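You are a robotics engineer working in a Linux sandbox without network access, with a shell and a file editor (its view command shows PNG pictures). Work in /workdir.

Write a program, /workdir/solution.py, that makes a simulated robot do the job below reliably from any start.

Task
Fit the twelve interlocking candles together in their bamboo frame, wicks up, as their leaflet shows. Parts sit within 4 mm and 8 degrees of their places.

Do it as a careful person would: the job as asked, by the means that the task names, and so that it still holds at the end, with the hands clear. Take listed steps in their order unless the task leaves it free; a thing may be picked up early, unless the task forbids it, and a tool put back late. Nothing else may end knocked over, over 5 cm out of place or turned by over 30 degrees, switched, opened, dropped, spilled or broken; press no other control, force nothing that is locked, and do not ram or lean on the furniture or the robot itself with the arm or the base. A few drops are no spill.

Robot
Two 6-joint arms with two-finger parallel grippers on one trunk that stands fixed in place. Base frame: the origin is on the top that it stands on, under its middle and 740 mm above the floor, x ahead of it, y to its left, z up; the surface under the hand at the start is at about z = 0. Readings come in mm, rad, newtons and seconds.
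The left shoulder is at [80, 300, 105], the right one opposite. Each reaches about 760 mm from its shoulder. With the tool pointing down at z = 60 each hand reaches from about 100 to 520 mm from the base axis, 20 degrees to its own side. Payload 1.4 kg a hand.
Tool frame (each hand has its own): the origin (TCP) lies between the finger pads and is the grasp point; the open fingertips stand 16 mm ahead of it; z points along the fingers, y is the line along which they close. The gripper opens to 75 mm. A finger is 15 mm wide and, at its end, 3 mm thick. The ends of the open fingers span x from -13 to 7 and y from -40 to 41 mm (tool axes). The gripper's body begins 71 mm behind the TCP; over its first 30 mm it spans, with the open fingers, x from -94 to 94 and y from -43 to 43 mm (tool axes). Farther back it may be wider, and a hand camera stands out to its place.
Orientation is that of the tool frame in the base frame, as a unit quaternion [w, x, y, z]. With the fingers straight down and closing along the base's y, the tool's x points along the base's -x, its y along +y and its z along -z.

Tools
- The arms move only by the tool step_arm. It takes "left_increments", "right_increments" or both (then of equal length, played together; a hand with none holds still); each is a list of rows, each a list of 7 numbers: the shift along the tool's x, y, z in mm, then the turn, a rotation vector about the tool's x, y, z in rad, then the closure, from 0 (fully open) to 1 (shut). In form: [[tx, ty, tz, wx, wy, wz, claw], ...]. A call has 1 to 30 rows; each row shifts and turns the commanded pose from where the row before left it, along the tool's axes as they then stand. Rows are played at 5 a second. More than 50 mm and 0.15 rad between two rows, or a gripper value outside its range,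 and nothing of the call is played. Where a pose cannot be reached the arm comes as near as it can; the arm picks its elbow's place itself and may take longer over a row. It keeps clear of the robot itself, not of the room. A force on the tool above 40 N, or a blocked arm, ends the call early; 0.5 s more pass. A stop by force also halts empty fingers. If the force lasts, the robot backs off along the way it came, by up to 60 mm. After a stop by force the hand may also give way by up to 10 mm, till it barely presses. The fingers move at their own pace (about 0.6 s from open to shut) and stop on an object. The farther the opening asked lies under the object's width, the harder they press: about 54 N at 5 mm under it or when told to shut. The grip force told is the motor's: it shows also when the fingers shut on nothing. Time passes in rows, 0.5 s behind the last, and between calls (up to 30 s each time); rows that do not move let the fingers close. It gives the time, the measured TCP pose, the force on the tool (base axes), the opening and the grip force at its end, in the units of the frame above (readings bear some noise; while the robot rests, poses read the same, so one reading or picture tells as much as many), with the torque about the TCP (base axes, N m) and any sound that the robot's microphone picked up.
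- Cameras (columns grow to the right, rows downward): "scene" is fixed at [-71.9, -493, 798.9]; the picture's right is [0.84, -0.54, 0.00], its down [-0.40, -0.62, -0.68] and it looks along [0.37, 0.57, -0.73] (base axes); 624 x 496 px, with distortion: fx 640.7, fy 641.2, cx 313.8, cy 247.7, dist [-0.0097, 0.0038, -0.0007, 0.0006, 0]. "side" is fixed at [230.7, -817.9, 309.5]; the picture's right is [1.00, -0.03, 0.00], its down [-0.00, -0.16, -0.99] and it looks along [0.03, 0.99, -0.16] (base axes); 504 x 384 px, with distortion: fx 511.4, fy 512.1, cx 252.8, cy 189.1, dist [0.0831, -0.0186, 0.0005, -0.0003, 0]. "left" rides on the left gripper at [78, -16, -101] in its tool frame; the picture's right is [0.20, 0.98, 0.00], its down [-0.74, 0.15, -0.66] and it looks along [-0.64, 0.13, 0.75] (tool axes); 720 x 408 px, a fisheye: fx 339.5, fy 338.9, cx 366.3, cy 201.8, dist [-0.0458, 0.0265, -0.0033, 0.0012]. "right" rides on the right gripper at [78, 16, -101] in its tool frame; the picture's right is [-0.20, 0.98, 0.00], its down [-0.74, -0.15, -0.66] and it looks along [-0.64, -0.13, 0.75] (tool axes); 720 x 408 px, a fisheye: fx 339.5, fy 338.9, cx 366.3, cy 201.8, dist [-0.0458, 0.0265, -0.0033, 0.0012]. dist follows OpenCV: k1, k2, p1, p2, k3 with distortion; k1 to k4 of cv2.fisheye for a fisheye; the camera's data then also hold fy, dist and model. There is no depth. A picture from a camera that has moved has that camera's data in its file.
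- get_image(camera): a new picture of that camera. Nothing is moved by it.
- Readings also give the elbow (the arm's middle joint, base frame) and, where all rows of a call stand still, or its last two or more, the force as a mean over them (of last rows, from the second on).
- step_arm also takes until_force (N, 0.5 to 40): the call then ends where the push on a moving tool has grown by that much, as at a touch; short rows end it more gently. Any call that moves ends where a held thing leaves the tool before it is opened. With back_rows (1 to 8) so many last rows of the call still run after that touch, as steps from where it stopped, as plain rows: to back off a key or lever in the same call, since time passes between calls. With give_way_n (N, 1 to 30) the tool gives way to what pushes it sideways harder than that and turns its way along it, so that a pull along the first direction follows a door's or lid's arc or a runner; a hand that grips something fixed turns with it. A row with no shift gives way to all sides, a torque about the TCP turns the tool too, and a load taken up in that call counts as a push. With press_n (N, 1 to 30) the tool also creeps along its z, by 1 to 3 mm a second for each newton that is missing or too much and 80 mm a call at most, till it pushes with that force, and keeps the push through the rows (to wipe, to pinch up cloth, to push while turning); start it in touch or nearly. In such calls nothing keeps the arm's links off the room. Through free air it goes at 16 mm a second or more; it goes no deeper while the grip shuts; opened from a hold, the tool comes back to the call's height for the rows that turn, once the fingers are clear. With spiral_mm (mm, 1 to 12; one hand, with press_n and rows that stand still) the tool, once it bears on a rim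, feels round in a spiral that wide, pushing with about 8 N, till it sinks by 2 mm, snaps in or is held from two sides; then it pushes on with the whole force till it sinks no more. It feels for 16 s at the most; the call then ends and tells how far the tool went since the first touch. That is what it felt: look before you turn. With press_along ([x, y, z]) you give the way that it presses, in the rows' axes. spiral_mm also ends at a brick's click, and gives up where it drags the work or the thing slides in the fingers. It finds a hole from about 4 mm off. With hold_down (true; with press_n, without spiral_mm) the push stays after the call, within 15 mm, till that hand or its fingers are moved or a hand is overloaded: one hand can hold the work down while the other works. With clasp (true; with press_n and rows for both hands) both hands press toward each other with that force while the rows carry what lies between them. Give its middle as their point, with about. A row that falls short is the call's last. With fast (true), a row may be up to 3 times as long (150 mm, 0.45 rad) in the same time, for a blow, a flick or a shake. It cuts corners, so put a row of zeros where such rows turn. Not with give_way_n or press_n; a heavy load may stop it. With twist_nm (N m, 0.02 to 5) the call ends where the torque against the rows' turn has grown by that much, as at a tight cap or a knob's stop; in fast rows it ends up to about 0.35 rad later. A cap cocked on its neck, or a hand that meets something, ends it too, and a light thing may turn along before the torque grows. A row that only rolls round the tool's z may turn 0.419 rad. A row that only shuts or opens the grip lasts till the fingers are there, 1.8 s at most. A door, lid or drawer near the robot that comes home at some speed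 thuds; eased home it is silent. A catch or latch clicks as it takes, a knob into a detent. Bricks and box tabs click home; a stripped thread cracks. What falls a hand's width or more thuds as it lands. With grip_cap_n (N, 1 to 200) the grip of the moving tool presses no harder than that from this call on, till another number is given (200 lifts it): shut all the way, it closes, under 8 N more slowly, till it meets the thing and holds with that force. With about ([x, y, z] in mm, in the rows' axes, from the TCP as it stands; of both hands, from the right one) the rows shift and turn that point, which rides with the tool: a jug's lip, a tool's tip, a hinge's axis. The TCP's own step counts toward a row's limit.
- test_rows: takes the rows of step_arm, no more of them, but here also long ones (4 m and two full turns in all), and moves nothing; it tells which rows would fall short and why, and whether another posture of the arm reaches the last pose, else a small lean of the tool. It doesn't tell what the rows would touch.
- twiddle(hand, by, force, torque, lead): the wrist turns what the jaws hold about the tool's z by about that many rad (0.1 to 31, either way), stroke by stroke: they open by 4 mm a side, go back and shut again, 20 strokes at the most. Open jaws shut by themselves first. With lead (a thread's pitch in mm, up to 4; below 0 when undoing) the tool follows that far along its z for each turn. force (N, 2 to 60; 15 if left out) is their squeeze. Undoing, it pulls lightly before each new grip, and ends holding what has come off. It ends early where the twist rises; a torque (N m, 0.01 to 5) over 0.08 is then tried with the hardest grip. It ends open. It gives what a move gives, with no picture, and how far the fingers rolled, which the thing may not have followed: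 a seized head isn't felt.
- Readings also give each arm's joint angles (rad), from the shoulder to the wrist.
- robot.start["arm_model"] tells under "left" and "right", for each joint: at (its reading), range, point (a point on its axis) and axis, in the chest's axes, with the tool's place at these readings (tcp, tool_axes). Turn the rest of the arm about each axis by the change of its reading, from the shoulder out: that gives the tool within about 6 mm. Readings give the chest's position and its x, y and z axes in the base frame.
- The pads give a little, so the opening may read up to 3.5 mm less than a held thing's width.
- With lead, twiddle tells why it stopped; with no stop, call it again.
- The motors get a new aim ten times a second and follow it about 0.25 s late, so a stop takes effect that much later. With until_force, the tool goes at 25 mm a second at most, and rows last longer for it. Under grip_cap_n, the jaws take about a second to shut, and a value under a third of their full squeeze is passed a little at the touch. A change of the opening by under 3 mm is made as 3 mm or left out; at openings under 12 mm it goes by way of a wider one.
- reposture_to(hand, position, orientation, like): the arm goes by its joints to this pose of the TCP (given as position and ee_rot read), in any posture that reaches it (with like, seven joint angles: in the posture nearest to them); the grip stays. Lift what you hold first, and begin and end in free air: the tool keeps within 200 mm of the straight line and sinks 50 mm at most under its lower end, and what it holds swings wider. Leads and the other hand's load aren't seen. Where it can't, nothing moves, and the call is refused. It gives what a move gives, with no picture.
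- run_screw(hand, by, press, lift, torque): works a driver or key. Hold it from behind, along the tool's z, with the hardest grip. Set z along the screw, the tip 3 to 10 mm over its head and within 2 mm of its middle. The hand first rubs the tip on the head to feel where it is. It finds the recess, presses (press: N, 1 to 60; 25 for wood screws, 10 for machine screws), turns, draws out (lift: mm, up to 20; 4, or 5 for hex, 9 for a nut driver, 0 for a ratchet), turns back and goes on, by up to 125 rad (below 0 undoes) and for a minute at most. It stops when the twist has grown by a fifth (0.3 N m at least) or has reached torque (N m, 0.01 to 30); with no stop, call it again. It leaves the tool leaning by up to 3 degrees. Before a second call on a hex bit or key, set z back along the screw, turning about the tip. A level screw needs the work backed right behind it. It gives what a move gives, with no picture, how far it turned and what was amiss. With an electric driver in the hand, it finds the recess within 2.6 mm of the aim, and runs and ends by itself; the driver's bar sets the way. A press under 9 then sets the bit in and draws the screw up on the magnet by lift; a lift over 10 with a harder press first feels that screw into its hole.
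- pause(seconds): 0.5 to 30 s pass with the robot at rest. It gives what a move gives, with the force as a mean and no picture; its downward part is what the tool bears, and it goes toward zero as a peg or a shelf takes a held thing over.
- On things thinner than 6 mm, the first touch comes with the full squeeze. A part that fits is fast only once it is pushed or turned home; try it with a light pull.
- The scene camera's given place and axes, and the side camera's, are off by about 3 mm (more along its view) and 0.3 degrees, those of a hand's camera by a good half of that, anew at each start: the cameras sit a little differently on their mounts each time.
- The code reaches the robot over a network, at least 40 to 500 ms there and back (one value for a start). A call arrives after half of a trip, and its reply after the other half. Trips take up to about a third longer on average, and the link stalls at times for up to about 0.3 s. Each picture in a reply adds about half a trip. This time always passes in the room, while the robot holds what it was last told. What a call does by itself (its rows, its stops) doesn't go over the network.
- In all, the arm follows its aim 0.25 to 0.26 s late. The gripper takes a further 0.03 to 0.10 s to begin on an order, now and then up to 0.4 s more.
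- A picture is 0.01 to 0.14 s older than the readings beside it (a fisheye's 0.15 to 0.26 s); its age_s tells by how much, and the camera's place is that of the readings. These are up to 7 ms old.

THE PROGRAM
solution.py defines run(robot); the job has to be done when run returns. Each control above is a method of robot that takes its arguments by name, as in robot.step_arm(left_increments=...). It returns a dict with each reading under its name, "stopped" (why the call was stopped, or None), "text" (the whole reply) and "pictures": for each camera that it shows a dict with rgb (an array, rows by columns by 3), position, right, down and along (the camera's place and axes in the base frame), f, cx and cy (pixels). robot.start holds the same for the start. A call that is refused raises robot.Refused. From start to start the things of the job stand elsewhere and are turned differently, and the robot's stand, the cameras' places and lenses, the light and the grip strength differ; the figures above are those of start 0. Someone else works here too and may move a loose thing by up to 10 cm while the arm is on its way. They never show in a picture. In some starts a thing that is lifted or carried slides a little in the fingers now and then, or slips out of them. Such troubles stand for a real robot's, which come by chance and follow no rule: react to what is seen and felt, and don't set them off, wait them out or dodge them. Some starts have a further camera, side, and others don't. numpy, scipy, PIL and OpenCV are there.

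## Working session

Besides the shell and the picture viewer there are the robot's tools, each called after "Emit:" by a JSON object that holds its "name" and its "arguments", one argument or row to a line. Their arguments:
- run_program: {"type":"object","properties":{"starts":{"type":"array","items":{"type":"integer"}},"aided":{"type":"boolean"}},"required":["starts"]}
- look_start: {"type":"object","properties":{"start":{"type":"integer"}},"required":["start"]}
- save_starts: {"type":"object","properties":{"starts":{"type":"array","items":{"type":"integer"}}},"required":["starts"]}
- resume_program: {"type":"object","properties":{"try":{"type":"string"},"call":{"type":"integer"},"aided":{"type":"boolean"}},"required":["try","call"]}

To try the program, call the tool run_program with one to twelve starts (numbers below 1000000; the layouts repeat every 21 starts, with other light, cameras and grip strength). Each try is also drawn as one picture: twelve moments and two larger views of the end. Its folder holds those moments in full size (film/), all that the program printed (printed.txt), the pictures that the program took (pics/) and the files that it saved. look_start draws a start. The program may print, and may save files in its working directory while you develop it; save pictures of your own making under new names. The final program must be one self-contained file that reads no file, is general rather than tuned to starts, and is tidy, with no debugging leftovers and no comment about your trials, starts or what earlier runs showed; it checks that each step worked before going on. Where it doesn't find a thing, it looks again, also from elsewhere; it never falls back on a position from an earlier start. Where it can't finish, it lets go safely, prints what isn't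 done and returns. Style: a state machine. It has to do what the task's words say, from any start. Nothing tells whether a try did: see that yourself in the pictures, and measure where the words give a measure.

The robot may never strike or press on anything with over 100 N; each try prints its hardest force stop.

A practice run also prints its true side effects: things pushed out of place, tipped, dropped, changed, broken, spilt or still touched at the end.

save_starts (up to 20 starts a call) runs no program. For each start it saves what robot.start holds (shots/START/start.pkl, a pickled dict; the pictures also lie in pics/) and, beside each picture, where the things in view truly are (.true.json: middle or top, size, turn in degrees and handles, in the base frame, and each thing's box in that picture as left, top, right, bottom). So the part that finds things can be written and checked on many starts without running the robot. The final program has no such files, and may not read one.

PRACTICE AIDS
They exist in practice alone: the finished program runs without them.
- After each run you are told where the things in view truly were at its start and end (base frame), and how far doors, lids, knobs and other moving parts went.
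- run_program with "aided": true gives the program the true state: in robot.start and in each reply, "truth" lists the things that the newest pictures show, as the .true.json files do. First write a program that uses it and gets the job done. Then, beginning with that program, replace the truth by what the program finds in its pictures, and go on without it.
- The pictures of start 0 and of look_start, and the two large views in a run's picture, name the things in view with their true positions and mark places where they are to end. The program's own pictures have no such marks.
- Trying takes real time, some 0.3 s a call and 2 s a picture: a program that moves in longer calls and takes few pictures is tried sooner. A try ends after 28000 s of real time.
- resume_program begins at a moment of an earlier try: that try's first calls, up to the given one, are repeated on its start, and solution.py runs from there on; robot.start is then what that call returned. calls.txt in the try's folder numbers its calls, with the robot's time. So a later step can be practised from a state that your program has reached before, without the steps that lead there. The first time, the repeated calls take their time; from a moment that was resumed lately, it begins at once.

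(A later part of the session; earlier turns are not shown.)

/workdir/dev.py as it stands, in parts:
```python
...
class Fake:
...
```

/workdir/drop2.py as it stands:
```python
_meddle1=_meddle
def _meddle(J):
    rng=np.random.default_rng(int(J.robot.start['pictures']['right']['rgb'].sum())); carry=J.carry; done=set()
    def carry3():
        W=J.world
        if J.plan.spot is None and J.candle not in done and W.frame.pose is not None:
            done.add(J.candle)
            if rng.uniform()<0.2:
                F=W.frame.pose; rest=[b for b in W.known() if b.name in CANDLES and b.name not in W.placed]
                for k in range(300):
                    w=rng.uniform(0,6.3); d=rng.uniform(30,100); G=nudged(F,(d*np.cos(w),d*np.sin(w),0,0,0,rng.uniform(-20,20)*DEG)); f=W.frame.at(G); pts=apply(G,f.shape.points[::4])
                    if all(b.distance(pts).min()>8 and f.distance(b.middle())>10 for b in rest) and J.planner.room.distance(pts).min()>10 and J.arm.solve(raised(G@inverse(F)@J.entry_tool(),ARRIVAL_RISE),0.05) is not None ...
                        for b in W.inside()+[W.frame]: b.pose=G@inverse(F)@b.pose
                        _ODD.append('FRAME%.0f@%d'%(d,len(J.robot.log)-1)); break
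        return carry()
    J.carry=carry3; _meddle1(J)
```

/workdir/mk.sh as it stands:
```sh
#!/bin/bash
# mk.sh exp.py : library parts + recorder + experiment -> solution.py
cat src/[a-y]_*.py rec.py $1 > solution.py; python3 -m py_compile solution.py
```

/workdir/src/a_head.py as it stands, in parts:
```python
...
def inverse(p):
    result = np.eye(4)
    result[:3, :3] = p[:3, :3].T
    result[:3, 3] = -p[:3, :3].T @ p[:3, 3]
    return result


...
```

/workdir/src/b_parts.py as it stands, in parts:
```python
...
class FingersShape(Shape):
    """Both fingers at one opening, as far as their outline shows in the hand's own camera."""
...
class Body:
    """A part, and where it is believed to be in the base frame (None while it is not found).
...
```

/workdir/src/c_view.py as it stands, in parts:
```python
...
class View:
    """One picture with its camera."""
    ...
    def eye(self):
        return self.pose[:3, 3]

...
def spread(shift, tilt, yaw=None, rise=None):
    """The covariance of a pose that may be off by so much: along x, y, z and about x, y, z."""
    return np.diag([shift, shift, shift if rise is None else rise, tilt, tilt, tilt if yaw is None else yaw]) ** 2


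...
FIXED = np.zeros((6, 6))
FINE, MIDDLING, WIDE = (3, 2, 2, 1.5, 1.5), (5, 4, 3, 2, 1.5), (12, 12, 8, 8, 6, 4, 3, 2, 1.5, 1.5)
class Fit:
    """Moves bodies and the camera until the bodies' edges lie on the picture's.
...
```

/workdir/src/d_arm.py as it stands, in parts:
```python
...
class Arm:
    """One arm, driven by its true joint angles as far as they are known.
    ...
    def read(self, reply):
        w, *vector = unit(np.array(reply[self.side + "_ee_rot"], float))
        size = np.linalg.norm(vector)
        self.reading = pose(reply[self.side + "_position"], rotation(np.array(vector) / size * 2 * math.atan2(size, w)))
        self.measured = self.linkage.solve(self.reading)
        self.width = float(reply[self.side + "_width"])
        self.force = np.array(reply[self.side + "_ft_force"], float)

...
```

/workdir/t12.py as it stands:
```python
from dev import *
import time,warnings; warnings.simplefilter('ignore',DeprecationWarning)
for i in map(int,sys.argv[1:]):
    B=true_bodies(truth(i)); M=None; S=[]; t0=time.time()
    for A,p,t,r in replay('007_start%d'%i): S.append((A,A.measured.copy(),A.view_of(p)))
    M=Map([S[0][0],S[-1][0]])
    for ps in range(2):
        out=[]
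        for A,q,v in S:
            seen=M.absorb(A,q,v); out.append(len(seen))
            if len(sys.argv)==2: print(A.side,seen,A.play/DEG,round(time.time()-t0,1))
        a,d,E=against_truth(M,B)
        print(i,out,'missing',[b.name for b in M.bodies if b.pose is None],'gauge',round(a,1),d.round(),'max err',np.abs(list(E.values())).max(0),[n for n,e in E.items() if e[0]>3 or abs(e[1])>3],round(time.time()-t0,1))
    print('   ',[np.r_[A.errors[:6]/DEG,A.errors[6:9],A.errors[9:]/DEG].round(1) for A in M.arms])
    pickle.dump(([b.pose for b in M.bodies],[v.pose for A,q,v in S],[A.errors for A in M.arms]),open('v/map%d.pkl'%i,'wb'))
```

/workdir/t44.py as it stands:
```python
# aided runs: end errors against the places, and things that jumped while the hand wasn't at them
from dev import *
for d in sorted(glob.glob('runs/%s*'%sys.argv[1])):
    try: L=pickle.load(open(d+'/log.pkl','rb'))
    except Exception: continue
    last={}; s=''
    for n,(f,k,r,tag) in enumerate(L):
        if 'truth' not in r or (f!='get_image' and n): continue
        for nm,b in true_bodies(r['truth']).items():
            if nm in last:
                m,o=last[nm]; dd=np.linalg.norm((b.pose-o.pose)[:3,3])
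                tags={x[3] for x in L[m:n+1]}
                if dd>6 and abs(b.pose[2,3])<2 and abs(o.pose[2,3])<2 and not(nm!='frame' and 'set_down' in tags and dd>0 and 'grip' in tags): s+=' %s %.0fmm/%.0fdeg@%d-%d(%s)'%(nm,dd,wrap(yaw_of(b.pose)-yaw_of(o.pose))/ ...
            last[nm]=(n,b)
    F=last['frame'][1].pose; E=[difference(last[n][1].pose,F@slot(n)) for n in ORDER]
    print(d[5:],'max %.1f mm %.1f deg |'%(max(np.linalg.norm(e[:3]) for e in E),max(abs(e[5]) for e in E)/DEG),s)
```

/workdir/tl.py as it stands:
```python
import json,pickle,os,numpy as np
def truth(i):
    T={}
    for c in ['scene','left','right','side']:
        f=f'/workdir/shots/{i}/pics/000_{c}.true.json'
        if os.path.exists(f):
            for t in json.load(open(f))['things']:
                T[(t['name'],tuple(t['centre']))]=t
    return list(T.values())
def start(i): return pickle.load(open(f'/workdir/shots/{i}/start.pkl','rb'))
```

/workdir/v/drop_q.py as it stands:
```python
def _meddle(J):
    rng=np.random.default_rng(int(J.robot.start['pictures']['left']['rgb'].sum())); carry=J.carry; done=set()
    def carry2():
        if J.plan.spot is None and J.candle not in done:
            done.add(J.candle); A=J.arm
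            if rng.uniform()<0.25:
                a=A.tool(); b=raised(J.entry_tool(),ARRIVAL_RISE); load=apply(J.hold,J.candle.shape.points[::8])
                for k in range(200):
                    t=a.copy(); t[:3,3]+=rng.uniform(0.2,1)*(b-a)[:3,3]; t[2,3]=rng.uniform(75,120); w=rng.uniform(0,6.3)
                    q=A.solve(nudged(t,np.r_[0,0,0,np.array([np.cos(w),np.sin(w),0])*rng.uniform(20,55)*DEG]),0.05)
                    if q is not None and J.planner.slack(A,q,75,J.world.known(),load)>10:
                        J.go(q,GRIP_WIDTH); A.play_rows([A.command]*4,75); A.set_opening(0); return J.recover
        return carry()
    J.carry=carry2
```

```bash
cd /workdir && export OMP_NUM_THREADS=1 OPENBLAS_NUM_THREADS=1 && sleep 45; grep missing v/o1.txt | awk 'NR%2==0' | sed 's/\[[0-9, ]*\] missing/missing/' | cut -c1-120; sed -i 's/        out=\[\]$/        out=[]; M.covariance*=2/' t12.py; python3 t12.py 18 | cut -c1-210
```

```text
0 missing [] gauge -0.9 [ 1. -4.] max err [1.03 0.56] [] 24.4
1 missing [] gauge -0.1 [-8. -1.] max err [1.5  0.71] [] 25.7
2 missing [] gauge 0.6 [-2.  7.] max err [1.86 0.62] [] 23.3
3 missing [] gauge -0.4 [ 7. -3.] max err [1.07 0.51] [] 24.3
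4 missing [] gauge 0.0 [-3.  1.] max err [1.12 0.61] [] 27.0
5 missing [] gauge 0.2 [-3. -0.] max err [1.19 0.96] [] 27.3
6 missing [] gauge -0.7 [ 3. -5.] max err [1.22 0.71] [] 20.1
7 missing [] gauge -0.2 [ 6. -3.] max err [1.09 0.53] [] 25.0
8 missing [] gauge 0.4 [3. 3.] max err [1.41 0.51] [] 21.0
9 missing [] gauge -0.2 [13. -3.] max err [1.26 0.56] [] 23.4
10 missing [] gauge 0.4 [1. 2.] max err [0.98 0.78] [] 21.8
left ['yellow', 'grey', 'purple', 'pink', 'blue', 'brown', 'red'] [-0.    0.   -0.    0.01  0.01 -0.01] 2.1
left ['pink', 'green', 'brown', 'red'] [-0.   -0.06 -0.07 -0.14 -0.16  0.06] 3.4
left ['green'] [ 0.03 -0.01 -0.03  0.05 -0.13 -0.01] 4.6
left ['yellow', 'grey', 'purple', 'pink', 'green'] [ 0.05 -0.03 -0.07 -0.13  0.01 -0.1 ] 5.5
left ['yellow', 'grey', 'purple', 'pink', 'brown', 'frame'] [-0.18 -0.02 -0.03  0.    0.26 -0.2 ] 7.3
left ['yellow', 'white', 'grey', 'purple', 'pink'] [-0.12  0.01  0.1  -0.07  0.25 -0.09] 8.9
right ['white', 'teal', 'orange', 'blue', 'frame'] [ 0.01  0.01 -0.02  0.01 -0.    0.04] 10.6
right ['white', 'purple', 'teal', 'orange', 'blue', 'black', 'frame'] [-0.03  0.02 -0.   -0.01  0.13 -0.02] 11.9
right ['white', 'purple', 'teal', 'orange', 'blue', 'black', 'frame'] [-0.01  0.02 -0.06  0.11 -0.09  0.1 ] 13.1
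18 [7, 4, 1, 5, 6, 5, 5, 7, 7] missing [] gauge 0.3 [11. -1.] max err [5.32 1.09] ['yellow', 'grey', 'teal', 'pink', 'green', 'blue', 'brown', 'red', 'frame'] 13.1
left ['yellow', 'grey', 'purple', 'pink', 'green', 'blue', 'brown', 'red', 'frame'] [ 0.14 -0.03 -0.01  0.18 -0.08  0.18] 14.0
left ['pink', 'green', 'brown', 'red', 'frame'] [-0.02 -0.07 -0.13 -0.38 -0.08 -0.14] 14.7
left ['green'] [ 0.03  0.01 -0.02  0.04 -0.09 -0.  ] 16.1
left ['yellow', 'grey', 'purple', 'pink', 'green', 'frame'] [ 0.11  0.   -0.07 -0.09  0.05  0.05] 17.0
left ['yellow', 'grey', 'purple', 'pink', 'brown', 'black', 'frame'] [-0.06  0.   -0.03  0.08  0.45 -0.1 ] 18.2
left ['yellow', 'white', 'grey', 'purple', 'pink', 'orange', 'black'] [-0.24  0.15  0.21 -0.03  0.2  -0.15] 19.3
right ['white', 'teal', 'orange', 'blue', 'black', 'frame'] [-0.06  0.13  0.01 -0.01 -0.04  0.05] 20.5
right ['white', 'purple', 'teal', 'orange', 'blue', 'black', 'frame'] [-0.05  0.08 -0.01  0.02  0.12 -0.05] 21.8
right ['white', 'purple', 'teal', 'orange', 'blue', 'black', 'frame'] [-0.    0.06 -0.01  0.09  0.04  0.1 ] 23.1
18 [9, 5, 1, 6, 7, 7, 6, 7, 7] missing [] gauge 0.1 [11. -0.] max err [1.48 0.77] [] 23.1
    [array([-0.1,  1.4,  1.6,  0.5, -0.6, -0.4,  0.9,  0.5,  3.9, -0. , -1.7]), array([-0. ,  0.2,  0.9,  1.6,  1. ,  2.4, -0.4, -0.3,  1.6, -0.6, -1.1])]
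```

```bash
cd /workdir && cat v/drop_q.py drop2.py dbg.py > dropdbg2.py; ./mk.sh dropdbg2.py; cp -r src v/src_v5; python3 -m pyflakes solution.py 2>/dev/null | head
```

```text
(no output)
```

Emit:
{"name": "run_program", "arguments": {
  "starts": [43,46,47,48,53,58],
  "aided": true
}}

```text
start 43: the program ran to its end; ended at 1100 s after 429 calls; force stops 0; side effects: none; picture: runs/019_start43/film.png
truly, at the start (base frame, mm): bamboo candle frame middle [378.0, 168.0, 13.0], turned -37.0 degrees; yellow interlocking candle middle [178.0, 349.0, 17.0], turned -130.0 degrees; white interlocking candle middle [437.0, -34.0, 17.0], turned 9.0 degrees; grey interlocking candle middle [495.0, 408.0, 17.0], turned 89.0 degrees; purple interlocking candle middle [146.0, 147.0, 17.0], turned 120.0 degrees; teal interlocking candle middle [259.0, 15.0, 17.0], turned -106.0 degrees; pink interlocking candle middle [416.0, 377.0, 17.0], turned -14.0 degrees; green interlocking candle middle [283.0, 337.0, 17.0], turned -41.0 degrees; orange interlocking candle middle [231.0, 237.0, 17.0], turned -8.0 degrees; blue interlocking candle middle [10.0, 92.0, 17.0], turned -177.0 degrees; brown interlocking candle middle [326.0, -10.0, 17.0], turned -99.0 degrees; red interlocking candle middle [174.0, 248.0, 17.0], turned -98.0 degrees; black interlocking candle middle [351.0, 425.0, 17.0], turned 1.0 degrees; wick pin middle [415.0, -242.0, 64.0], turned 90.0 degrees; corner post middle [390.0, -190.0, 55.0], turned -90.0 degrees; corner post middle [440.0, -190.0, 55.0], turned -90.0 degrees
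truly, at the end (base frame, mm): bamboo candle frame middle [378.0, 168.0, 13.0], turned -37.0 degrees; yellow interlocking candle middle [357.0, 221.0, 31.0], turned -37.0 degrees; white interlocking candle middle [388.0, 203.0, 31.0], turned -37.0 degrees; grey interlocking candle middle [410.0, 180.0, 31.0], turned -37.0 degrees; purple interlocking candle middle [434.0, 162.0, 31.0], turned -37.0 degrees; teal interlocking candle middle [334.0, 200.0, 31.0], turned -37.0 degrees; pink interlocking candle middle [359.0, 181.0, 31.0], turned -37.0 degrees; green interlocking candle middle [389.0, 152.0, 31.0], turned -37.0 degrees; orange interlocking candle middle [420.0, 135.0, 31.0], turned -37.0 degrees; blue interlocking candle middle [320.0, 172.0, 31.0], turned -38.0 degrees; brown interlocking candle middle [341.0, 150.0, 31.0], turned -38.0 degrees; red interlocking candle middle [370.0, 129.0, 31.0], turned -38.0 degrees; black interlocking candle middle [402.0, 111.0, 31.0], turned -37.0 degrees; smooth mould wall middle [226.0, -165.0, 48.0], turned -90.0 degrees; smooth mould wall middle [264.0, -165.0, 48.0], turned -90.0 degrees; fluted mould wall middle [302.0, -165.0, 48.0], turned -90.0 degrees
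The yellow candle has slipped out of the hand.
The grey candle has slipped out of the hand.
The purple candle has slipped out of the hand.
The green candle has slipped out of the hand.
The black candle has slipped out of the hand.
All twelve candles stand in the frame.
real 1472 placed 12 | recov:yel@33 s:yel=90/90@42 s:yel=0/0@58 put_a:yel@67 recov:gre@120 s:gre=0/0@126 inspe:gre@126 recov:pur@161 s:pur=90/90@167 s:pur=0/0@184 inspe:pur@184 recov:gre@256 s:gre=0/0@262 inspe:gre@262 recov:bla@379 s:bla=0/0@385 inspe:bla@385 FRAME44@400 searc:bla@402 p:bla=0.2 inspe:bla@424

start 46: the program ran to its end; ended at 897 s after 407 calls; force stops 0; side effects: none; picture: runs/019_start46/film.png
truly, at the start (base frame, mm): bamboo candle frame middle [355.0, 209.0, 13.0], turned -96.0 degrees; yellow interlocking candle middle [225.0, 106.0, 17.0], turned 97.0 degrees; white interlocking candle middle [392.0, -55.0, 17.0], turned -129.0 degrees; grey interlocking candle middle [303.0, 451.0, 17.0], turned -6.0 degrees; purple interlocking candle middle [305.0, 58.0, 17.0], turned -150.0 degrees; teal interlocking candle middle [391.0, 46.0, 17.0], turned 111.0 degrees; pink interlocking candle middle [151.0, 236.0, 17.0], turned -121.0 degrees; green interlocking candle middle [186.0, 439.0, 17.0], turned 171.0 degrees; orange interlocking candle middle [214.0, -2.0, 17.0], turned -119.0 degrees; blue interlocking candle middle [70.0, 112.0, 17.0], turned 55.0 degrees; brown interlocking candle middle [148.0, 125.0, 17.0], turned -105.0 degrees; red interlocking candle middle [295.0, 357.0, 17.0], turned 114.0 degrees; black interlocking candle middle [450.0, 358.0, 17.0], turned 166.0 degrees; wick pin middle [415.0, -242.0, 64.0], turned 90.0 degrees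; corner post middle [390.0, -190.0, 55.0], turned -90.0 degrees; corner post middle [440.0, -190.0, 55.0], turned -90.0 degrees
truly, at the end (base frame, mm): bamboo candle frame middle [355.0, 209.0, 13.0], turned -96.0 degrees; yellow interlocking candle middle [390.0, 252.0, 31.0], turned -97.0 degrees; white interlocking candle middle [391.0, 217.0, 31.0], turned -97.0 degrees; grey interlocking candle middle [382.0, 187.0, 31.0], turned -97.0 degrees; purple interlocking candle middle [380.0, 157.0, 31.0], turned -96.0 degrees; teal interlocking candle middle [361.0, 261.0, 31.0], turned -97.0 degrees; pink interlocking candle middle [357.0, 231.0, 31.0], turned -96.0 degrees; green interlocking candle middle [347.0, 191.0, 31.0], turned -96.0 degrees; orange interlocking candle middle [349.0, 155.0, 31.0], turned -96.0 degrees; blue interlocking candle middle [329.0, 259.0, 31.0], turned -96.0 degrees; brown interlocking candle middle [321.0, 230.0, 31.0], turned -96.0 degrees; red interlocking candle middle [317.0, 194.0, 31.0], turned -96.0 degrees; black interlocking candle middle [319.0, 158.0, 31.0], turned -96.0 degrees; smooth mould wall middle [226.0, -165.0, 48.0], turned -90.0 degrees; smooth mould wall middle [264.0, -165.0, 48.0], turned -90.0 degrees; fluted mould wall middle [302.0, -165.0, 48.0], turned -90.0 degrees
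The purple candle has slipped out of the hand.
The blue candle has slipped out of the hand.
The red candle has slipped out of the hand.
All twelve candles stand in the frame.
real 1376 placed 12 | FRAME55@84 searc:gre@86 p:gre=1.7 recov:pur@117 s:pur=1/0@123 inspe:pur@135 FRAME45@143 searc:pur@145 searc:pur@149 slide@245 recov:blu@265 s:blu=0/0@271 inspe:blu@271 FRAME76@282 searc:blu@285 p:bro=0.1 recov:red@346 s:red=0/0@352 inspe:red@352 p:bla=1.1 inspe:bla@402

start 47: the program ran to its end; ended at 1361 s after 576 calls; force stops 0; side effects: none; picture: runs/019_start47/film.png
truly, at the start (base frame, mm): bamboo candle frame middle [329.0, 231.0, 13.0], turned -97.0 degrees; yellow interlocking candle middle [202.0, 62.0, 17.0], turned -60.0 degrees; white interlocking candle middle [397.0, -54.0, 17.0], turned -162.0 degrees; grey interlocking candle middle [235.0, 379.0, 17.0], turned 168.0 degrees; purple interlocking candle middle [330.0, 60.0, 17.0], turned -149.0 degrees; teal interlocking candle middle [447.0, 103.0, 17.0], turned -53.0 degrees; pink interlocking candle middle [497.0, 436.0, 17.0], turned 1.0 degrees; green interlocking candle middle [116.0, 125.0, 17.0], turned 103.0 degrees; orange interlocking candle middle [199.0, 211.0, 17.0], turned -162.0 degrees; blue interlocking candle middle [114.0, 23.0, 17.0], turned -25.0 degrees; brown interlocking candle middle [444.0, 283.0, 17.0], turned -87.0 degrees; red interlocking candle middle [322.0, 466.0, 17.0], turned -93.0 degrees; black interlocking candle middle [186.0, 464.0, 17.0], turned -1.0 degrees; wick pin middle [415.0, -242.0, 64.0], turned 90.0 degrees; corner post middle [390.0, -190.0, 55.0], turned -90.0 degrees; corner post middle [440.0, -190.0, 55.0],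 turned -90.0 degrees
truly, at the end (base frame, mm): bamboo candle frame middle [329.0, 232.0, 13.0], turned -97.0 degrees; yellow interlocking candle middle [366.0, 276.0, 31.0], turned -97.0 degrees; white interlocking candle middle [367.0, 241.0, 31.0], turned -97.0 degrees; grey interlocking candle middle [358.0, 211.0, 31.0], turned -98.0 degrees; purple interlocking candle middle [352.0, 179.0, 31.0], turned -99.0 degrees; teal interlocking candle middle [337.0, 286.0, 31.0], turned -97.0 degrees; pink interlocking candle middle [333.0, 256.0, 31.0], turned -98.0 degrees; green interlocking candle middle [322.0, 216.0, 31.0], turned -98.0 degrees; orange interlocking candle middle [322.0, 178.0, 31.0], turned -99.0 degrees; blue interlocking candle middle [304.0, 285.0, 31.0], turned -97.0 degrees; brown interlocking candle middle [296.0, 255.0, 31.0], turned -97.0 degrees; red interlocking candle middle [291.0, 220.0, 31.0], turned -99.0 degrees; black interlocking candle middle [292.0, 183.0, 31.0], turned -97.0 degrees; smooth mould wall middle [226.0, -165.0, 48.0], turned -90.0 degrees; smooth mould wall middle [264.0, -165.0, 48.0], turned -90.0 degrees; fluted mould wall middle [302.0, -165.0, 48.0], turned -90.0 degrees
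The white candle has slipped out of the hand.
The grey candle has slipped out of the hand.
The purple candle has slipped out of the hand.
The teal candle has slipped out of the hand.
The pink candle has slipped out of the hand.
The red candle has slipped out of the hand.
All twelve candles stand in the frame.
real 1957 placed 12 | recov:whi@53 s:whi=91/90@64 s:whi=180/180@82 s:whi=90/90@101 inspe:whi@116 recov:gre@150 s:gre=90/90@159 s:gre=90/90@175 s:gre=0/0@192 inspe:gre@192 recov:pur@223 s:pur=0/0@229 inspe:pur@229 FRAME78@239 searc:pur@241 recov:tea@274 s:tea=90/90@280 s:tea=0/0@297 inspe:tea@297 recov:pin@330 s:pin=90/90@339 s:pin=90/90@355 s:pin=0/0@371 inspe:pin@371 FRAME37@383 searc:pin@385 p:gre=0.6 p:blu=2.0 p:bro=-0.2 recov:red@507 s:red=1/0@513 inspe:red@526 FRAME62@536 inspe:bla@571

start 48: the program ran to its end; ended at 870 s after 376 calls; force stops 0; side effects: none; picture: runs/019_start48/film.png
truly, at the start (base frame, mm): bamboo candle frame middle [414.0, 91.0, 13.0], turned -81.0 degrees; yellow interlocking candle middle [261.0, -21.0, 17.0], turned -179.0 degrees; white interlocking candle middle [271.0, 118.0, 17.0], turned -15.0 degrees; grey interlocking candle middle [194.0, 97.0, 17.0], turned 52.0 degrees; purple interlocking candle middle [354.0, -61.0, 17.0], turned -53.0 degrees; teal interlocking candle middle [157.0, -22.0, 17.0], turned 173.0 degrees; pink interlocking candle middle [353.0, 252.0, 17.0], turned 68.0 degrees; green interlocking candle middle [439.0, 376.0, 17.0], turned 122.0 degrees; orange interlocking candle middle [472.0, -71.0, 17.0], turned 90.0 degrees; blue interlocking candle middle [235.0, -116.0, 17.0], turned 132.0 degrees; brown interlocking candle middle [291.0, 47.0, 17.0], turned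 152.0 degrees; red interlocking candle middle [210.0, 327.0, 17.0], turned -17.0 degrees; black interlocking candle middle [443.0, 266.0, 17.0], turned -28.0 degrees; corner post middle [390.0, -290.0, 55.0], turned -90.0 degrees; corner post middle [440.0, -290.0, 55.0], turned -90.0 degrees; corner post middle [390.0, -240.0, 55.0], turned -90.0 degrees
truly, at the end (base frame, mm): bamboo candle frame middle [414.0, 91.0, 13.0], turned -81.0 degrees; yellow interlocking candle middle [436.0, 143.0, 31.0], turned -81.0 degrees; white interlocking candle middle [448.0, 108.0, 31.0], turned -81.0 degrees; grey interlocking candle middle [447.0, 77.0, 31.0], turned -81.0 degrees; purple interlocking candle middle [451.0, 47.0, 31.0], turned -82.0 degrees; teal interlocking candle middle [405.0, 144.0, 31.0], turned -82.0 degrees; pink interlocking candle middle [410.0, 114.0, 31.0], turned -82.0 degrees; green interlocking candle middle [412.0, 71.0, 31.0], turned -82.0 degrees; orange interlocking candle middle [422.0, 37.0, 31.0], turned -82.0 degrees; blue interlocking candle middle [376.0, 135.0, 31.0], turned -80.0 degrees; brown interlocking candle middle [376.0, 104.0, 31.0], turned -81.0 degrees; red interlocking candle middle [381.0, 68.0, 31.0], turned -82.0 degrees; black interlocking candle middle [392.0, 33.0, 31.0], turned -81.0 degrees; smooth mould wall middle [226.0, -265.0, 48.0], turned -90.0 degrees; smooth mould wall middle [264.0, -265.0, 48.0], turned -90.0 degrees; fluted mould wall middle [302.0, -265.0, 48.0], turned -90.0 degrees
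The grey candle has slipped out of the hand.
All twelve candles stand in the frame.
real 1249 placed 12 | FRAME35@30 searc:yel@33 recov:gre@77 s:gre=92/90@83 slide@93 s:gre=0/0@101 inspe:gre@101 p:gre=0.3 FRAME66@282 searc:bro@285 p:bla=0.7 inspe:bla@348 p:bro=-0.1 s:gre=3/0@366 p:gre=1.2 inspe:gre@373

start 53: the program ran to its end; ended at 1192 s after 466 calls; force stops 0; side effects: none; picture: runs/019_start53/film.png
truly, at the start (base frame, mm): bamboo candle frame middle [211.0, 153.0, 13.0], turned -85.0 degrees; yellow interlocking candle middle [410.0, 407.0, 17.0], turned -46.0 degrees; white interlocking candle middle [423.0, -44.0, 17.0], turned -1.0 degrees; grey interlocking candle middle [401.0, 129.0, 17.0], turned 124.0 degrees; purple interlocking candle middle [89.0, -47.0, 17.0], turned 177.0 degrees; teal interlocking candle middle [352.0, 59.0, 17.0], turned -67.0 degrees; green interlocking candle middle [277.0, 358.0, 17.0], turned 17.0 degrees; orange interlocking candle middle [245.0, 1.0, 17.0], turned 118.0 degrees; blue interlocking candle middle [220.0, -75.0, 17.0], turned 85.0 degrees; brown interlocking candle middle [371.0, -105.0, 17.0], turned 39.0 degrees; red interlocking candle middle [47.0, 109.0, 17.0], turned -95.0 degrees; black interlocking candle middle [416.0, 225.0, 17.0], turned 23.0 degrees; corner post middle [390.0, -240.0, 55.0], turned -90.0 degrees; wick pin middle [365.0, -292.0, 64.0], turned 90.0 degrees; corner post middle [340.0, -240.0, 55.0], turned -90.0 degrees; corner post middle [390.0, -190.0, 55.0], turned -90.0 degrees
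truly, at the end (base frame, mm): bamboo candle frame middle [211.0, 153.0, 13.0], turned -85.0 degrees; yellow interlocking candle middle [236.0, 204.0, 31.0], turned -85.0 degrees; white interlocking candle middle [245.0, 169.0, 31.0], turned -86.0 degrees; grey interlocking candle middle [243.0, 138.0, 31.0], turned -84.0 degrees; purple interlocking candle middle [246.0, 107.0, 31.0], turned -85.0 degrees; teal interlocking candle middle [205.0, 207.0, 31.0], turned -85.0 degrees; pink interlocking candle middle [208.0, 176.0, 31.0], turned -84.0 degrees; green interlocking candle middle [207.0, 135.0, 31.0], turned -84.0 degrees; orange interlocking candle middle [217.0, 99.0, 31.0], turned -85.0 degrees; blue interlocking candle middle [175.0, 198.0, 31.0], turned -85.0 degrees; brown interlocking candle middle [173.0, 168.0, 31.0], turned -85.0 degrees; red interlocking candle middle [177.0, 132.0, 31.0], turned -83.0 degrees; black interlocking candle middle [187.0, 97.0, 31.0], turned -84.0 degrees; smooth mould wall middle [214.0, -215.0, 48.0], turned -90.0 degrees; fluted mould wall middle [252.0, -215.0, 48.0], turned -90.0 degrees; smooth mould wall middle [176.0, -215.0, 48.0], turned -90.0 degrees
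The pink candle has slipped out of the hand.
The brown candle has slipped out of the hand.
All twelve candles stand in the frame.
real 1809 placed 12 | FRAME45@32 p:gre=0.3 FRAME71@132 searc:tea@134 recov:pin@180 s:pin=180/180@186 s:pin=180/180@205 s:pin=90/90@221 s:pin=0/0@239 inspe:pin@239 FRAME44@270 searc:gre@272 FRAME74@293 searc:ora@296 recov:bro@361 s:bro=67/67@374 inspe:bro@387 FRAME45@436 slide@438 searc:bla@438 inspe:bla@458

start 58: the program ran to its end; ended at 1250 s after 495 calls; force stops 0; side effects: none; picture: runs/019_start58/film.png
truly, at the start (base frame, mm): bamboo candle frame middle [276.0, 58.0, 13.0], turned -179.0 degrees; yellow interlocking candle middle [107.0, 78.0, 17.0], turned 120.0 degrees; white interlocking candle middle [398.0, -51.0, 17.0], turned 21.0 degrees; grey interlocking candle middle [429.0, 326.0, 17.0], turned -67.0 degrees; purple interlocking candle middle [443.0, 39.0, 17.0], turned 144.0 degrees; teal interlocking candle middle [383.0, -139.0, 17.0], turned -59.0 degrees; pink interlocking candle middle [385.0, 202.0, 17.0], turned -5.0 degrees; green interlocking candle middle [319.0, 332.0, 17.0], turned -118.0 degrees; orange interlocking candle middle [142.0, -4.0, 17.0], turned 15.0 degrees; blue interlocking candle middle [110.0, -148.0, 17.0], turned 21.0 degrees; brown interlocking candle middle [271.0, 169.0, 17.0], turned 63.0 degrees; red interlocking candle middle [234.0, 392.0, 17.0], turned -160.0 degrees; black interlocking candle middle [212.0, 321.0, 17.0], turned 84.0 degrees; corner post middle [390.0, -290.0, 55.0], turned -90.0 degrees; corner post middle [440.0, -290.0, 55.0], turned -90.0 degrees; corner post middle [390.0, -240.0, 55.0], turned -90.0 degrees
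truly, at the end (base frame, mm): bamboo candle frame middle [277.0, 58.0, 13.0], turned -179.0 degrees; yellow interlocking candle middle [325.0, 29.0, 31.0], turned -179.0 degrees; white interlocking candle middle [289.0, 23.0, 31.0], turned -179.0 degrees; grey interlocking candle middle [259.0, 27.0, 31.0], turned -178.0 degrees; purple interlocking candle middle [228.0, 26.0, 31.0], turned -179.0 degrees; teal interlocking candle middle [330.0, 59.0, 31.0], turned -179.0 degrees; pink interlocking candle middle [299.0, 58.0, 31.0], turned -178.0 degrees; green interlocking candle middle [258.0, 63.0, 31.0], turned -177.0 degrees; orange interlocking candle middle [222.0, 56.0, 31.0], turned -179.0 degrees; blue interlocking candle middle [323.0, 89.0, 31.0], turned -179.0 degrees; brown interlocking candle middle [293.0, 94.0, 31.0], turned -179.0 degrees; red interlocking candle middle [257.0, 93.0, 31.0], turned -178.0 degrees; black interlocking candle middle [221.0, 86.0, 31.0], turned -178.0 degrees; smooth mould wall middle [226.0, -265.0, 48.0], turned -90.0 degrees; smooth mould wall middle [264.0, -265.0, 48.0], turned -90.0 degrees; fluted mould wall middle [302.0, -265.0, 48.0], turned -90.0 degrees
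The yellow candle has slipped out of the hand.
The pink candle has slipped out of the hand.
A move ended early: stopped in row 4 (right hand): the held thing left the tool; the commanded pose is now the measured one
The blue candle has slipped out of the hand.
The blue candle has slipped out of the hand.
All twelve candles stand in the frame.
real 1821 placed 12 | recov:yel@33 s:yel=0/0@40 FRAME34@78 recov:pin@176 s:pin=90/90@186 s:pin=90/90@203 s:pin=0/0@220 inspe:pin@220 FRAME74@249 searc:gre@251 FRAME31@273 searc:ora@276 recov:blu@310 s:blu=0/0@316 inspe:blu@316 p:gre=0.6 recov:blu@344 s:blu=0/0@350 inspe:blu@363 FRAME43@378 searc:blu@380 p:bla=0.4 inspe:bla@469 p:bro=-0.0 inspe:bro@485
```

```bash
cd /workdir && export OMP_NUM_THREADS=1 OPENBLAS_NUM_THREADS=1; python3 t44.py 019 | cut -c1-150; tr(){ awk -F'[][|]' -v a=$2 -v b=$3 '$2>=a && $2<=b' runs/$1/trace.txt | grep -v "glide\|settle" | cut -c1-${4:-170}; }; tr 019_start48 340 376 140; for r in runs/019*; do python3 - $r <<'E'
import sys,re
t=open(sys.argv[1]+'/trace.txt').read(); F=[float(x) for m in re.findall(r'F \[([^\]]*)\]',t) for x in m.split()]
print(sys.argv[1],'max |F|',max(map(abs,F)),re.findall(r'RAISED (.{0,70})',t))
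E
done
```

```text
019_start43 max 2.1 mm 1.0 deg |  yellow 135mm/35deg@26-37(search) grey 110mm/-17deg@113-124(search) green 53mm/-21deg@249-260(search) black 101mm/-12
019_start46 max 2.5 mm 1.0 deg |  blue 235mm/9deg@258-269(search) red 34mm/-3deg@339-350(search)
019_start47 max 2.1 mm 2.0 deg |  grey 90mm/-148deg@143-154(search) purple 40mm/-22deg@216-227(search) teal 126mm/38deg@267-278(search)
019_start48 max 1.5 mm 1.0 deg |  grey 133mm/-62deg@70-81(search)
019_start53 max 2.0 mm 2.0 deg |  yellow 88mm/9deg@23-26(approach) pink 43mm/-5deg@173-184(search)
019_start58 max 2.4 mm 2.0 deg | 
[340|78|99] release -> check 
[341|79|99]    look gre pur tea pin gre ora blu bro red fra shift [-0.2 -0.1  0.3] 
[341|79|99]    judge black [-0.21 -3.89  4.7 ] tilt 4.2 yaw -0.1
[341|79|99] check -> press 
[347|79|99] press -> check felt 0.7
[348|80|99]    look gre pur tea pin gre ora blu bro red fra shift [-0.2 -0.6 -0.1] 
[348|80|100]    judge black [-0.24 -3.73  5.28] tilt 2.0 yaw -0.4
[348|80|100] check -> choose 
[348|80|100] choose -> inspect 
[350|81|100]    look yel whi gre pur tea pin gre ora blu bro red bla fra shift [ 0.3 -0.9  0. ] 
[352|82|101]    look yel whi gre pur tea pin gre ora blu bro red bla fra shift [-0.4  1.7 -0. ] 
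[355|83|102]    look yel whi gre pur tea pin gre ora blu bro red bla fra shift [-0.9 -1.6 -0.7] 
[357|84|102]    look yel whi gre pur tea pin gre ora blu bro red bla fra shift [1.3 1.2 0.1] 
[357|84|102]    judge brown [-0.09  0.62  3.69] tilt 2.6 yaw -0.4
[357|84|102] inspect -> press 
[363|84|102] press -> check felt -0.1
[364|85|103]    look yel whi tea pin gre ora blu red bla fra shift [-0.2 -1.1  0.2] 
[364|85|103]    judge brown [-3.81  0.12  4.44] tilt 0.5 yaw -0.5
[364|85|103] check -> choose 
[364|85|103] choose -> search 
[366|86|103]    look yel whi pur tea pin gre ora blu bro red bla fra shift [-0.7 -0.1  0.1] 
[366|86|103]    judge grey [ 0.61 -3.2   2.38] tilt 2.6 yaw -1.7
[366|86|103] search -> press grey at [449.  88.  33.] tilt 3 tumbled False | true ([447.0, 77.0, 31.0], 0)
[372|86|103] press -> check felt 1.2
[373|87|107]    look yel whi pur tea pin gre ora blu bro shift [ 1.  1. -1.] 
[373|87|107]    judge grey [ 0.68 -3.48  3.5 ] tilt 2.3 yaw 0.2
[373|87|107] check -> choose 
[373|87|107] choose -> inspect 
[375|88|108]    look yel whi gre pur tea pin gre ora blu bro red bla fra shift [ 0.7 -0.2  0.9] 
[375|88|108] inspect -> choose 
[375|88|108] choose -> finish 
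[376|88|108] finish -> report 
[376|88|108] report -> None 
runs/019_start43 max |F| 10.4 []
runs/019_start46 max |F| 16.8 []
runs/019_start47 max |F| 18.3 []
runs/019_start48 max |F| 11.1 []
runs/019_start53 max |F| 18.6 []
runs/019_start58 max |F| 17.1 ["Stopped('stopped in row 4 (right hand): the held thing left the tool; "]
```

```bash
cd /workdir && export OMP_NUM_THREADS=1 OPENBLAS_NUM_THREADS=1 && cat src/[a-y]_*.py > v/final.py && python3 - <<'E'
import ast,re,collections
s=open('v/final.py').read(); T=ast.parse(s); words=collections.Counter(re.findall(r'[A-Za-z_]\w*',s))
names=set()
for n in ast.walk(T):
    if isinstance(n,(ast.FunctionDef,ast.ClassDef)): names.add(n.name)
    if isinstance(n,ast.Name) and isinstance(n.ctx,ast.Store): names.add(n.id)
    if isinstance(n,ast.Attribute) and isinstance(n.ctx,ast.Store): names.add(n.attr)
    if isinstance(n,ast.arg): names.add(n.arg)
loads=collections.Counter([n.id for n in ast.walk(T) if isinstance(n,ast.Name) and isinstance(n.ctx,ast.Load)]+[n.attr for n in ast.walk(T) if isinstance(n,ast.Attribute) and isinstance(n.ctx,ast.Load)])
print('never loaded',[n for n in names if not loads[n]])
for f in ast.walk(T):
    if isinstance(f,ast.FunctionDef):
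        L={n.id for n in ast.walk(f) if isinstance(n,ast.Name) and isinstance(n.ctx,ast.Load)}
        u=[n.id for n in ast.walk(f) if isinstance(n,ast.Name) and isinstance(n.ctx,ast.Store) and n.id not in L and n.id!='_']+[a.arg for a in f.args.args if a.arg not in L and a.arg!='self']
        if u: print(f.name,u)
Ls=[len(l) for l in s.splitlines()]; print(len(Ls),[(k,sum(l>k for l in Ls)) for k in (110,120,125,130,140)])
E
python3 - <<'E'
from dev import *
S=[];K=set()
for i in range(40):
    st=start(i)
    for c in ('left','right'):
        A=Arm(Fake(st),c); p=st['pictures'][c]; K.add((p.get('model'),p['rgb'].shape))
        view=View(p); view.pose=inverse(A.reading)@view.pose; f=Fit(view,[Body('fingers',FingersShape(A.width),np.eye(4))],block_diag(FIXED,spread(2.0,0.0)),reaches=WIDE); S.append(round(f.support['fingers'],2))
print(K,sorted(S)[:8])
E
which black autopep8 yapf ruff
```

```text
never loaded ['_', 'force', 'wrap']
edge_points ['eye']
2240 [(110, 176), (120, 74), (125, 39), (130, 13), (140, 1)]
{('fisheye', (408, 720, 3))} [0.72, 0.73, 0.74, 0.76, 0.76, 0.78, 0.78, 0.78]which: no black in (/usr/local/sbin:/usr/local/bin:/usr/sbin:/usr/bin:/sbin:/bin)
which: no autopep8 in (/usr/local/sbin:/usr/local/bin:/usr/sbin:/usr/bin:/sbin:/bin)
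which: no yapf in (/usr/local/sbin:/usr/local/bin:/usr/sbin:/usr/bin:/sbin:/bin)
which: no ruff in (/usr/local/sbin:/usr/local/bin:/usr/sbin:/usr/bin:/sbin:/bin)
```

```bash
cd /workdir && awk 'length>120 {print FILENAME":"FNR":"$0}' src/[a-y]_*.py | sed 's#src/##'
```

```text
b_parts.py:43:                 for x in range(-44, 45, 11) for y in range(-44, 45, 11) if math.hypot(x, y) < 48 for spin in range(0, 90, 10)]
b_parts.py:93:                at, radius, neck = (KNOB_AT, KNOB_RADIUS, KNOB_NECK) if kind > 0 else (SOCKET_AT, SOCKET_RADIUS, SOCKET_MOUTH)
b_parts.py:113:        self.swatches = np.vstack([apply(about_middle(np.eye(4), turned), face + UP * (HALF - HEIGHT / 2) * (abs(turned[2, 2]) < 0.5))
b_parts.py:118:        self.field = np.float32((ndimage.distance_transform_edt(1 - inside) - ndimage.distance_transform_edt(inside)) / 10 + 0.05)
b_parts.py:179:FINGER = ((FINGER_TIP, -5.0, 2.7), (-11.5, -28.0, 7.5), (-32.0, -48.0, 16.0), (-52.7, -94.0, 24.7), (-70.0, -94.0, 24.7))
c_view.py:85:        pieces = [[(x, y, z) for x in np.linspace(-94, FINGER_FRONT, 5) for y in np.linspace(-1, 1, 9) * (opening / 2 + 25)
c_view.py:143:    keep = view.shows(view.project(world)) & (np.linalg.norm(np.cross(ahead, tangents @ body.pose[:3, :3].T), axis=1) > 0.25)
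c_view.py:170:    merit = np.where(peak, strength * middle ** 0.25 * np.exp(-0.5 * np.minimum((offsets / (0.6 * reach)) ** 2, 50)), 0.0)
c_view.py:220:        self.support = {body.name: float(on_edge[owner == i].sum() / max(self.count[body.name], 1)) for i, body in enumerate(bodies)}
d_arm.py:32:    chains = [ball_chain((-44, 0, -190), (-44, 0, -110), 4, 36), ball_chain((0, camera / 3, -118), (60, camera, -115), 4, 10),
d_arm.py:35:        back, thickness = (np.interp(-z, [-section[0] for section in FINGER], [section[i] for section in FINGER]) for i in (1, 2))
d_arm.py:37:            chains += [ball_chain((back, sign * y, z), (FINGER_FRONT, sign * y, z), 2 + int(-back / 30), 0) for sign in (-1, 1)]
d_arm.py:243:                excess = max(np.linalg.norm(steps[:, :3], axis=1).max() / pace, np.linalg.norm(steps[:, 3:], axis=1).max() / 0.14)
d_arm.py:275:        """Takes the tool straight up or down through these heights over a pose. Gives how far above the last it ends."""
d_arm.py:276:        self.play_rows(self.rows_through([self.command_for(self.reach(raised(tool, height))) for height in heights], 40.0))
e_find.py:7:    "yellow": (-0.2, 0.27, -0.78), "white": (0.22, 0.08, 0.03), "grey": (-0.38, 0.01, 0.15), "purple": (-0.15, 0.28, 0.22),
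e_find.py:8:    "teal": (-0.25, -0.44, 0.37), "pink": (0.0, 0.36, -0.02), "green": (-0.5, -0.07, -0.33), "orange": (-0.3, 0.53, -0.66),
e_find.py:9:    "blue": (-0.35, -0.16, 0.56), "brown": (-0.64, 0.32, -0.26), "red": (-0.55, 0.75, -0.32), "black": (-0.92, 0.08, 0.08),
e_find.py:39:    return np.exp(-0.5 * ((off[..., 0] / 0.33) ** 2 + (along / (0.03 + 0.26 * depth)) ** 2 + (across / (0.04 + 0.09 * depth)) ** 2))
e_find.py:43:    return (np.abs(tint[..., 0] + 0.15) < 0.65) & (np.abs(tint[..., 1] + 0.015) < 0.06) & (np.abs(tint[..., 2] + 0.02) < 0.14)
e_find.py:69:    """How well the body's edges match the picture at best when it is shifted in a plane within the radius, and the body there."""
e_find.py:83:    cells = (direction[:, None] * rows + np.clip(moved[..., 1], 0, rows - 1)) * columns + np.clip(moved[..., 0], 0, columns - 1)
e_find.py:97:    fit = Fit(view, [found], block_diag(covariance, FIXED), [body.pose if prior is None else prior, view.pose], others, reaches)
e_find.py:143:    return best_match(match for match in (confirm(view, rough, others, loose) for rough in roughs) if match.count >= 100)
e_find.py:154:    matches = [fitted(view, body, standing(1.0, DEG), [other for other in bodies + others if other is not body], reaches=FINE)
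e_find.py:191:    """Likely poses of a candle that lies in any way, with its middle near this one: resting on something level, or leaning."""
e_find.py:196:    blocks = [Body(candle.name, BLOCK, about_middle(pose(middle - HEIGHT / 2 * UP), turned)) for turned in BLOCK_TUMBLES]
e_find.py:199:        roughs = (rough for _, rough in slides[:60] if rough and colour_match(view, rough, near) > 0.05 and is_free(rough, near, 9))
e_find.py:200:        matches = [fitted(view, rough, spread(6.0, 6 * DEG), near, reaches=WIDE) for rough in itertools.islice(roughs, 10)]
e_find.py:220:    """Weighs the likeliest guesses in all 24 ways in which the candle can fill their block. Gives the best one's matches."""
e_find.py:242:        rough = slide(view, candle.at(tool @ pose(10 * UP) @ turn("y", swing) @ pose(-10 * UP) @ hold), 12.0, plane=tool[:3, 0:3:2].T)[1]
f_map.py:49:        return [candle for candle in self.candles.values() if candle.pose is not None and candle.name not in self.placed]
f_map.py:58:        """Starts the estimate of a candle in the frame afresh: apart from these errors, it is as sure as the frame's."""
f_map.py:92:                    found = self.locate_frame(view, others, loose) if body is self.frame else self.locate(view, body, others, loose)
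f_map.py:100:            arm.play = arm.linkage.solve(inverse(arm.foot()) @ view.pose @ inverse(arm.lens)) - measured - arm.errors[:6]
f_map.py:133:            clear = [other for other in others if np.linalg.norm(other.middle()[:2] - spot[:2]) > 25 or other.name == "frame"]
f_map.py:135:            if match.support > 0.72 and shows_whole(view, match.body, clear) and not self.has_rival(view, match, 0.0, clear, loose):
f_map.py:164:        """Likely poses of a candle that may lie in any way within these cells: on the table, the frame, or the candles in it."""
f_map.py:189:        steps = {body: view.on_level(view.project(found.middle()), body.middle()[2])[0] - body.middle() for body, found in seen.items()}
f_map.py:193:            if np.linalg.norm(step - common) > limit or abs(difference(seen[body].pose, body.pose)[5]) > 5 * DEG * loose:
f_map.py:238:        near = [other for other in self.inside() if np.linalg.norm(self.seat(other)[:3, 3] - place[:3, 3]) < 1.6 * PITCH]
g_room.py:27:        for centre, radius, height in [((0, 0), 52, 55), ((0, 0), 38, 420), *((arm.foot_place(), 46, 80) for arm in arms)]:
g_room.py:34:        for outline in cv2.findContours(np.uint8(taken & (y < -70) & (x < 490)), cv2.RETR_EXTERNAL, cv2.CHAIN_APPROX_SIMPLE)[0]:
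h_plan.py:9:# Angles in degrees. Oblique tilts are for a candle that lies on its side or its head. A rock is how far from its rest it is let go.
h_plan.py:23:        *(Pinch(quarter, tilt, ends=ends) for quarter, tilt, ends in itertools.product(range(4), (0, 22, 45, 67), (1, -1)))]]
h_plan.py:41:    """The tool's pose, in the candle's axes, that pinches it by two flat cheeks, just short of any knob or wick on them."""
h_plan.py:119:        tips = apply(tool, np.vstack([hand_balls(arm.side, opening)[:, :3] for opening in (GRIP_WIDTH - 2, RELEASE_OPENING + 2)]))
h_plan.py:128:        return 0.2 * slant_of(tool) + 0.2 * abs(pinch.lean) + 4 * len(failures) + 50 * ((candle, arm, pinch) in failures)
h_plan.py:138:                result[arm, pinch] = merit - self.drawback(candle, arm, pinch, tool) - 50 * arm.crowds_foot(tool, pinch.opening)
h_plan.py:148:                result[arm, pinch] = merit - 0.3 * self.release_rise(arm, tool, bodies) - 0.5 * self.drawback(candle, arm, pinch, tool)
h_plan.py:155:        direct = {key: merit + insertions[key] + (key[0] is active) for key, merit in picks.items() if key in insertions}
h_plan.py:176:        """The plan that sets the candle in hand down on a new spot: held as it is now if the arm can, else as it was taken."""
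h_plan.py:185:        room = np.min([self.room.distance(spots) - 15] + [body.distance(spots) for body in self.world.others(candle)], axis=0)
h_plan.py:186:        way = sum(np.linalg.norm(spots - end, axis=1) for end in [start] + [body.middle() for body in self.world.known()[-1:]])
h_plan.py:216:            plan = Plan(candle, arm, pinch, held, candle.shape.grounded(pose(axes=rotation(closing * rock * DEG)) @ rest))
h_plan.py:223:        """The releases moved to the spots and turned in any way, with merits that count the best of the next pinches."""
h_plan.py:230:                downs = [self.pick_merit(plan.arm, plan.spot @ plan.grip, bodies, plan.release_opening) for _, plan in plans]
h_plan.py:232:                    agains = {key: self.pick_merit(key[0], goal @ rest @ grip_of(candle, key[1]), bodies) for key in nexts}
h_plan.py:234:                    options += [(merit + 0.5 * down + onward, plan) for (merit, plan), down in zip(plans, downs) if down >= 2]
h_plan.py:273:        travel = np.linalg.norm(self.marks(start) - self.marks(end), axis=1).max() + 20 * np.abs(end - start).max() + 1e-6
h_plan.py:296:            tops = [self.arm.solve_leaning(raised(tool, max(height - tool[2, 3], 0.0))) for tool in map(self.arm.tool, self.ends)]
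i_job.py:7:    "left": [(0.85, 0.55, 1.1, 1.45, 2.2, -1.6), (0.75, -0.15, 2.15, 1.45, 2.3, -1.8), (0.3, 0.05, 1.75, 1.45, 2.2, -1.65),
i_job.py:8:             (0.25, 0.05, 1.8, 1.45, 2.05, -1.0), (-0.1, 0.15, 1.7, 1.45, 0.85, 1.25), (0.85, 0.3, 1.5, 1.45, 0.8, 0.75)],
i_job.py:89:        """The pose in which the view shows the candle in or over its place, unless the fingers have found that empty."""
i_job.py:215:        """Takes up a candle that is lost or has tumbled, or else the leaflet's next, and plans the hand and the grip for it."""
i_job.py:259:        """Brings the open hand over the candle, and makes sure that the candle is there, turned as believed, and free."""
i_job.py:323:        if self.is_held_up(tool, ENTRY_HEIGHTS, 2.5, 2.8) or self.is_held_up(tool, steps(ENTRY_HEIGHTS[-1], height, 2.5), 3.2, 3.5):
i_job.py:362:        """Makes sure that the candle has gone all the way down in its place, and that the others still stand in theirs."""
i_job.py:369:                                 and shows_whole(view, other, [self.candle.at(where)]) and self.sighting(view, other) is None]
i_job.py:375:        """Pushes down a candle that seems to stand high, with a fingertip on each side of its wick, and feels its height."""
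i_job.py:381:            self.felt_heights[candle] = end + arm.glide(tool, np.r_[steps(start, end + 6, 5), steps(end + 6, end, 1.5), end])
i_job.py:393:        tool = raised(tool, max(where[2, 3] - FRAME_FLOOR, self.planner.release_rise(arm, tool, self.world.others(self.candle))))
i_job.py:413:                or self.planner.slack(arm, arm.reach(raised(tool, 3 - lowest)), plan.release_opening, self.world.known(), load[::8]) < -2.5):
i_job.py:415:        if any(arm.glide(tool, heights) > 7 for heights in (steps(PICK_RISE, 13 - lowest, 6), np.array([8, 4, 2, 0, -1]) - lowest)):
```

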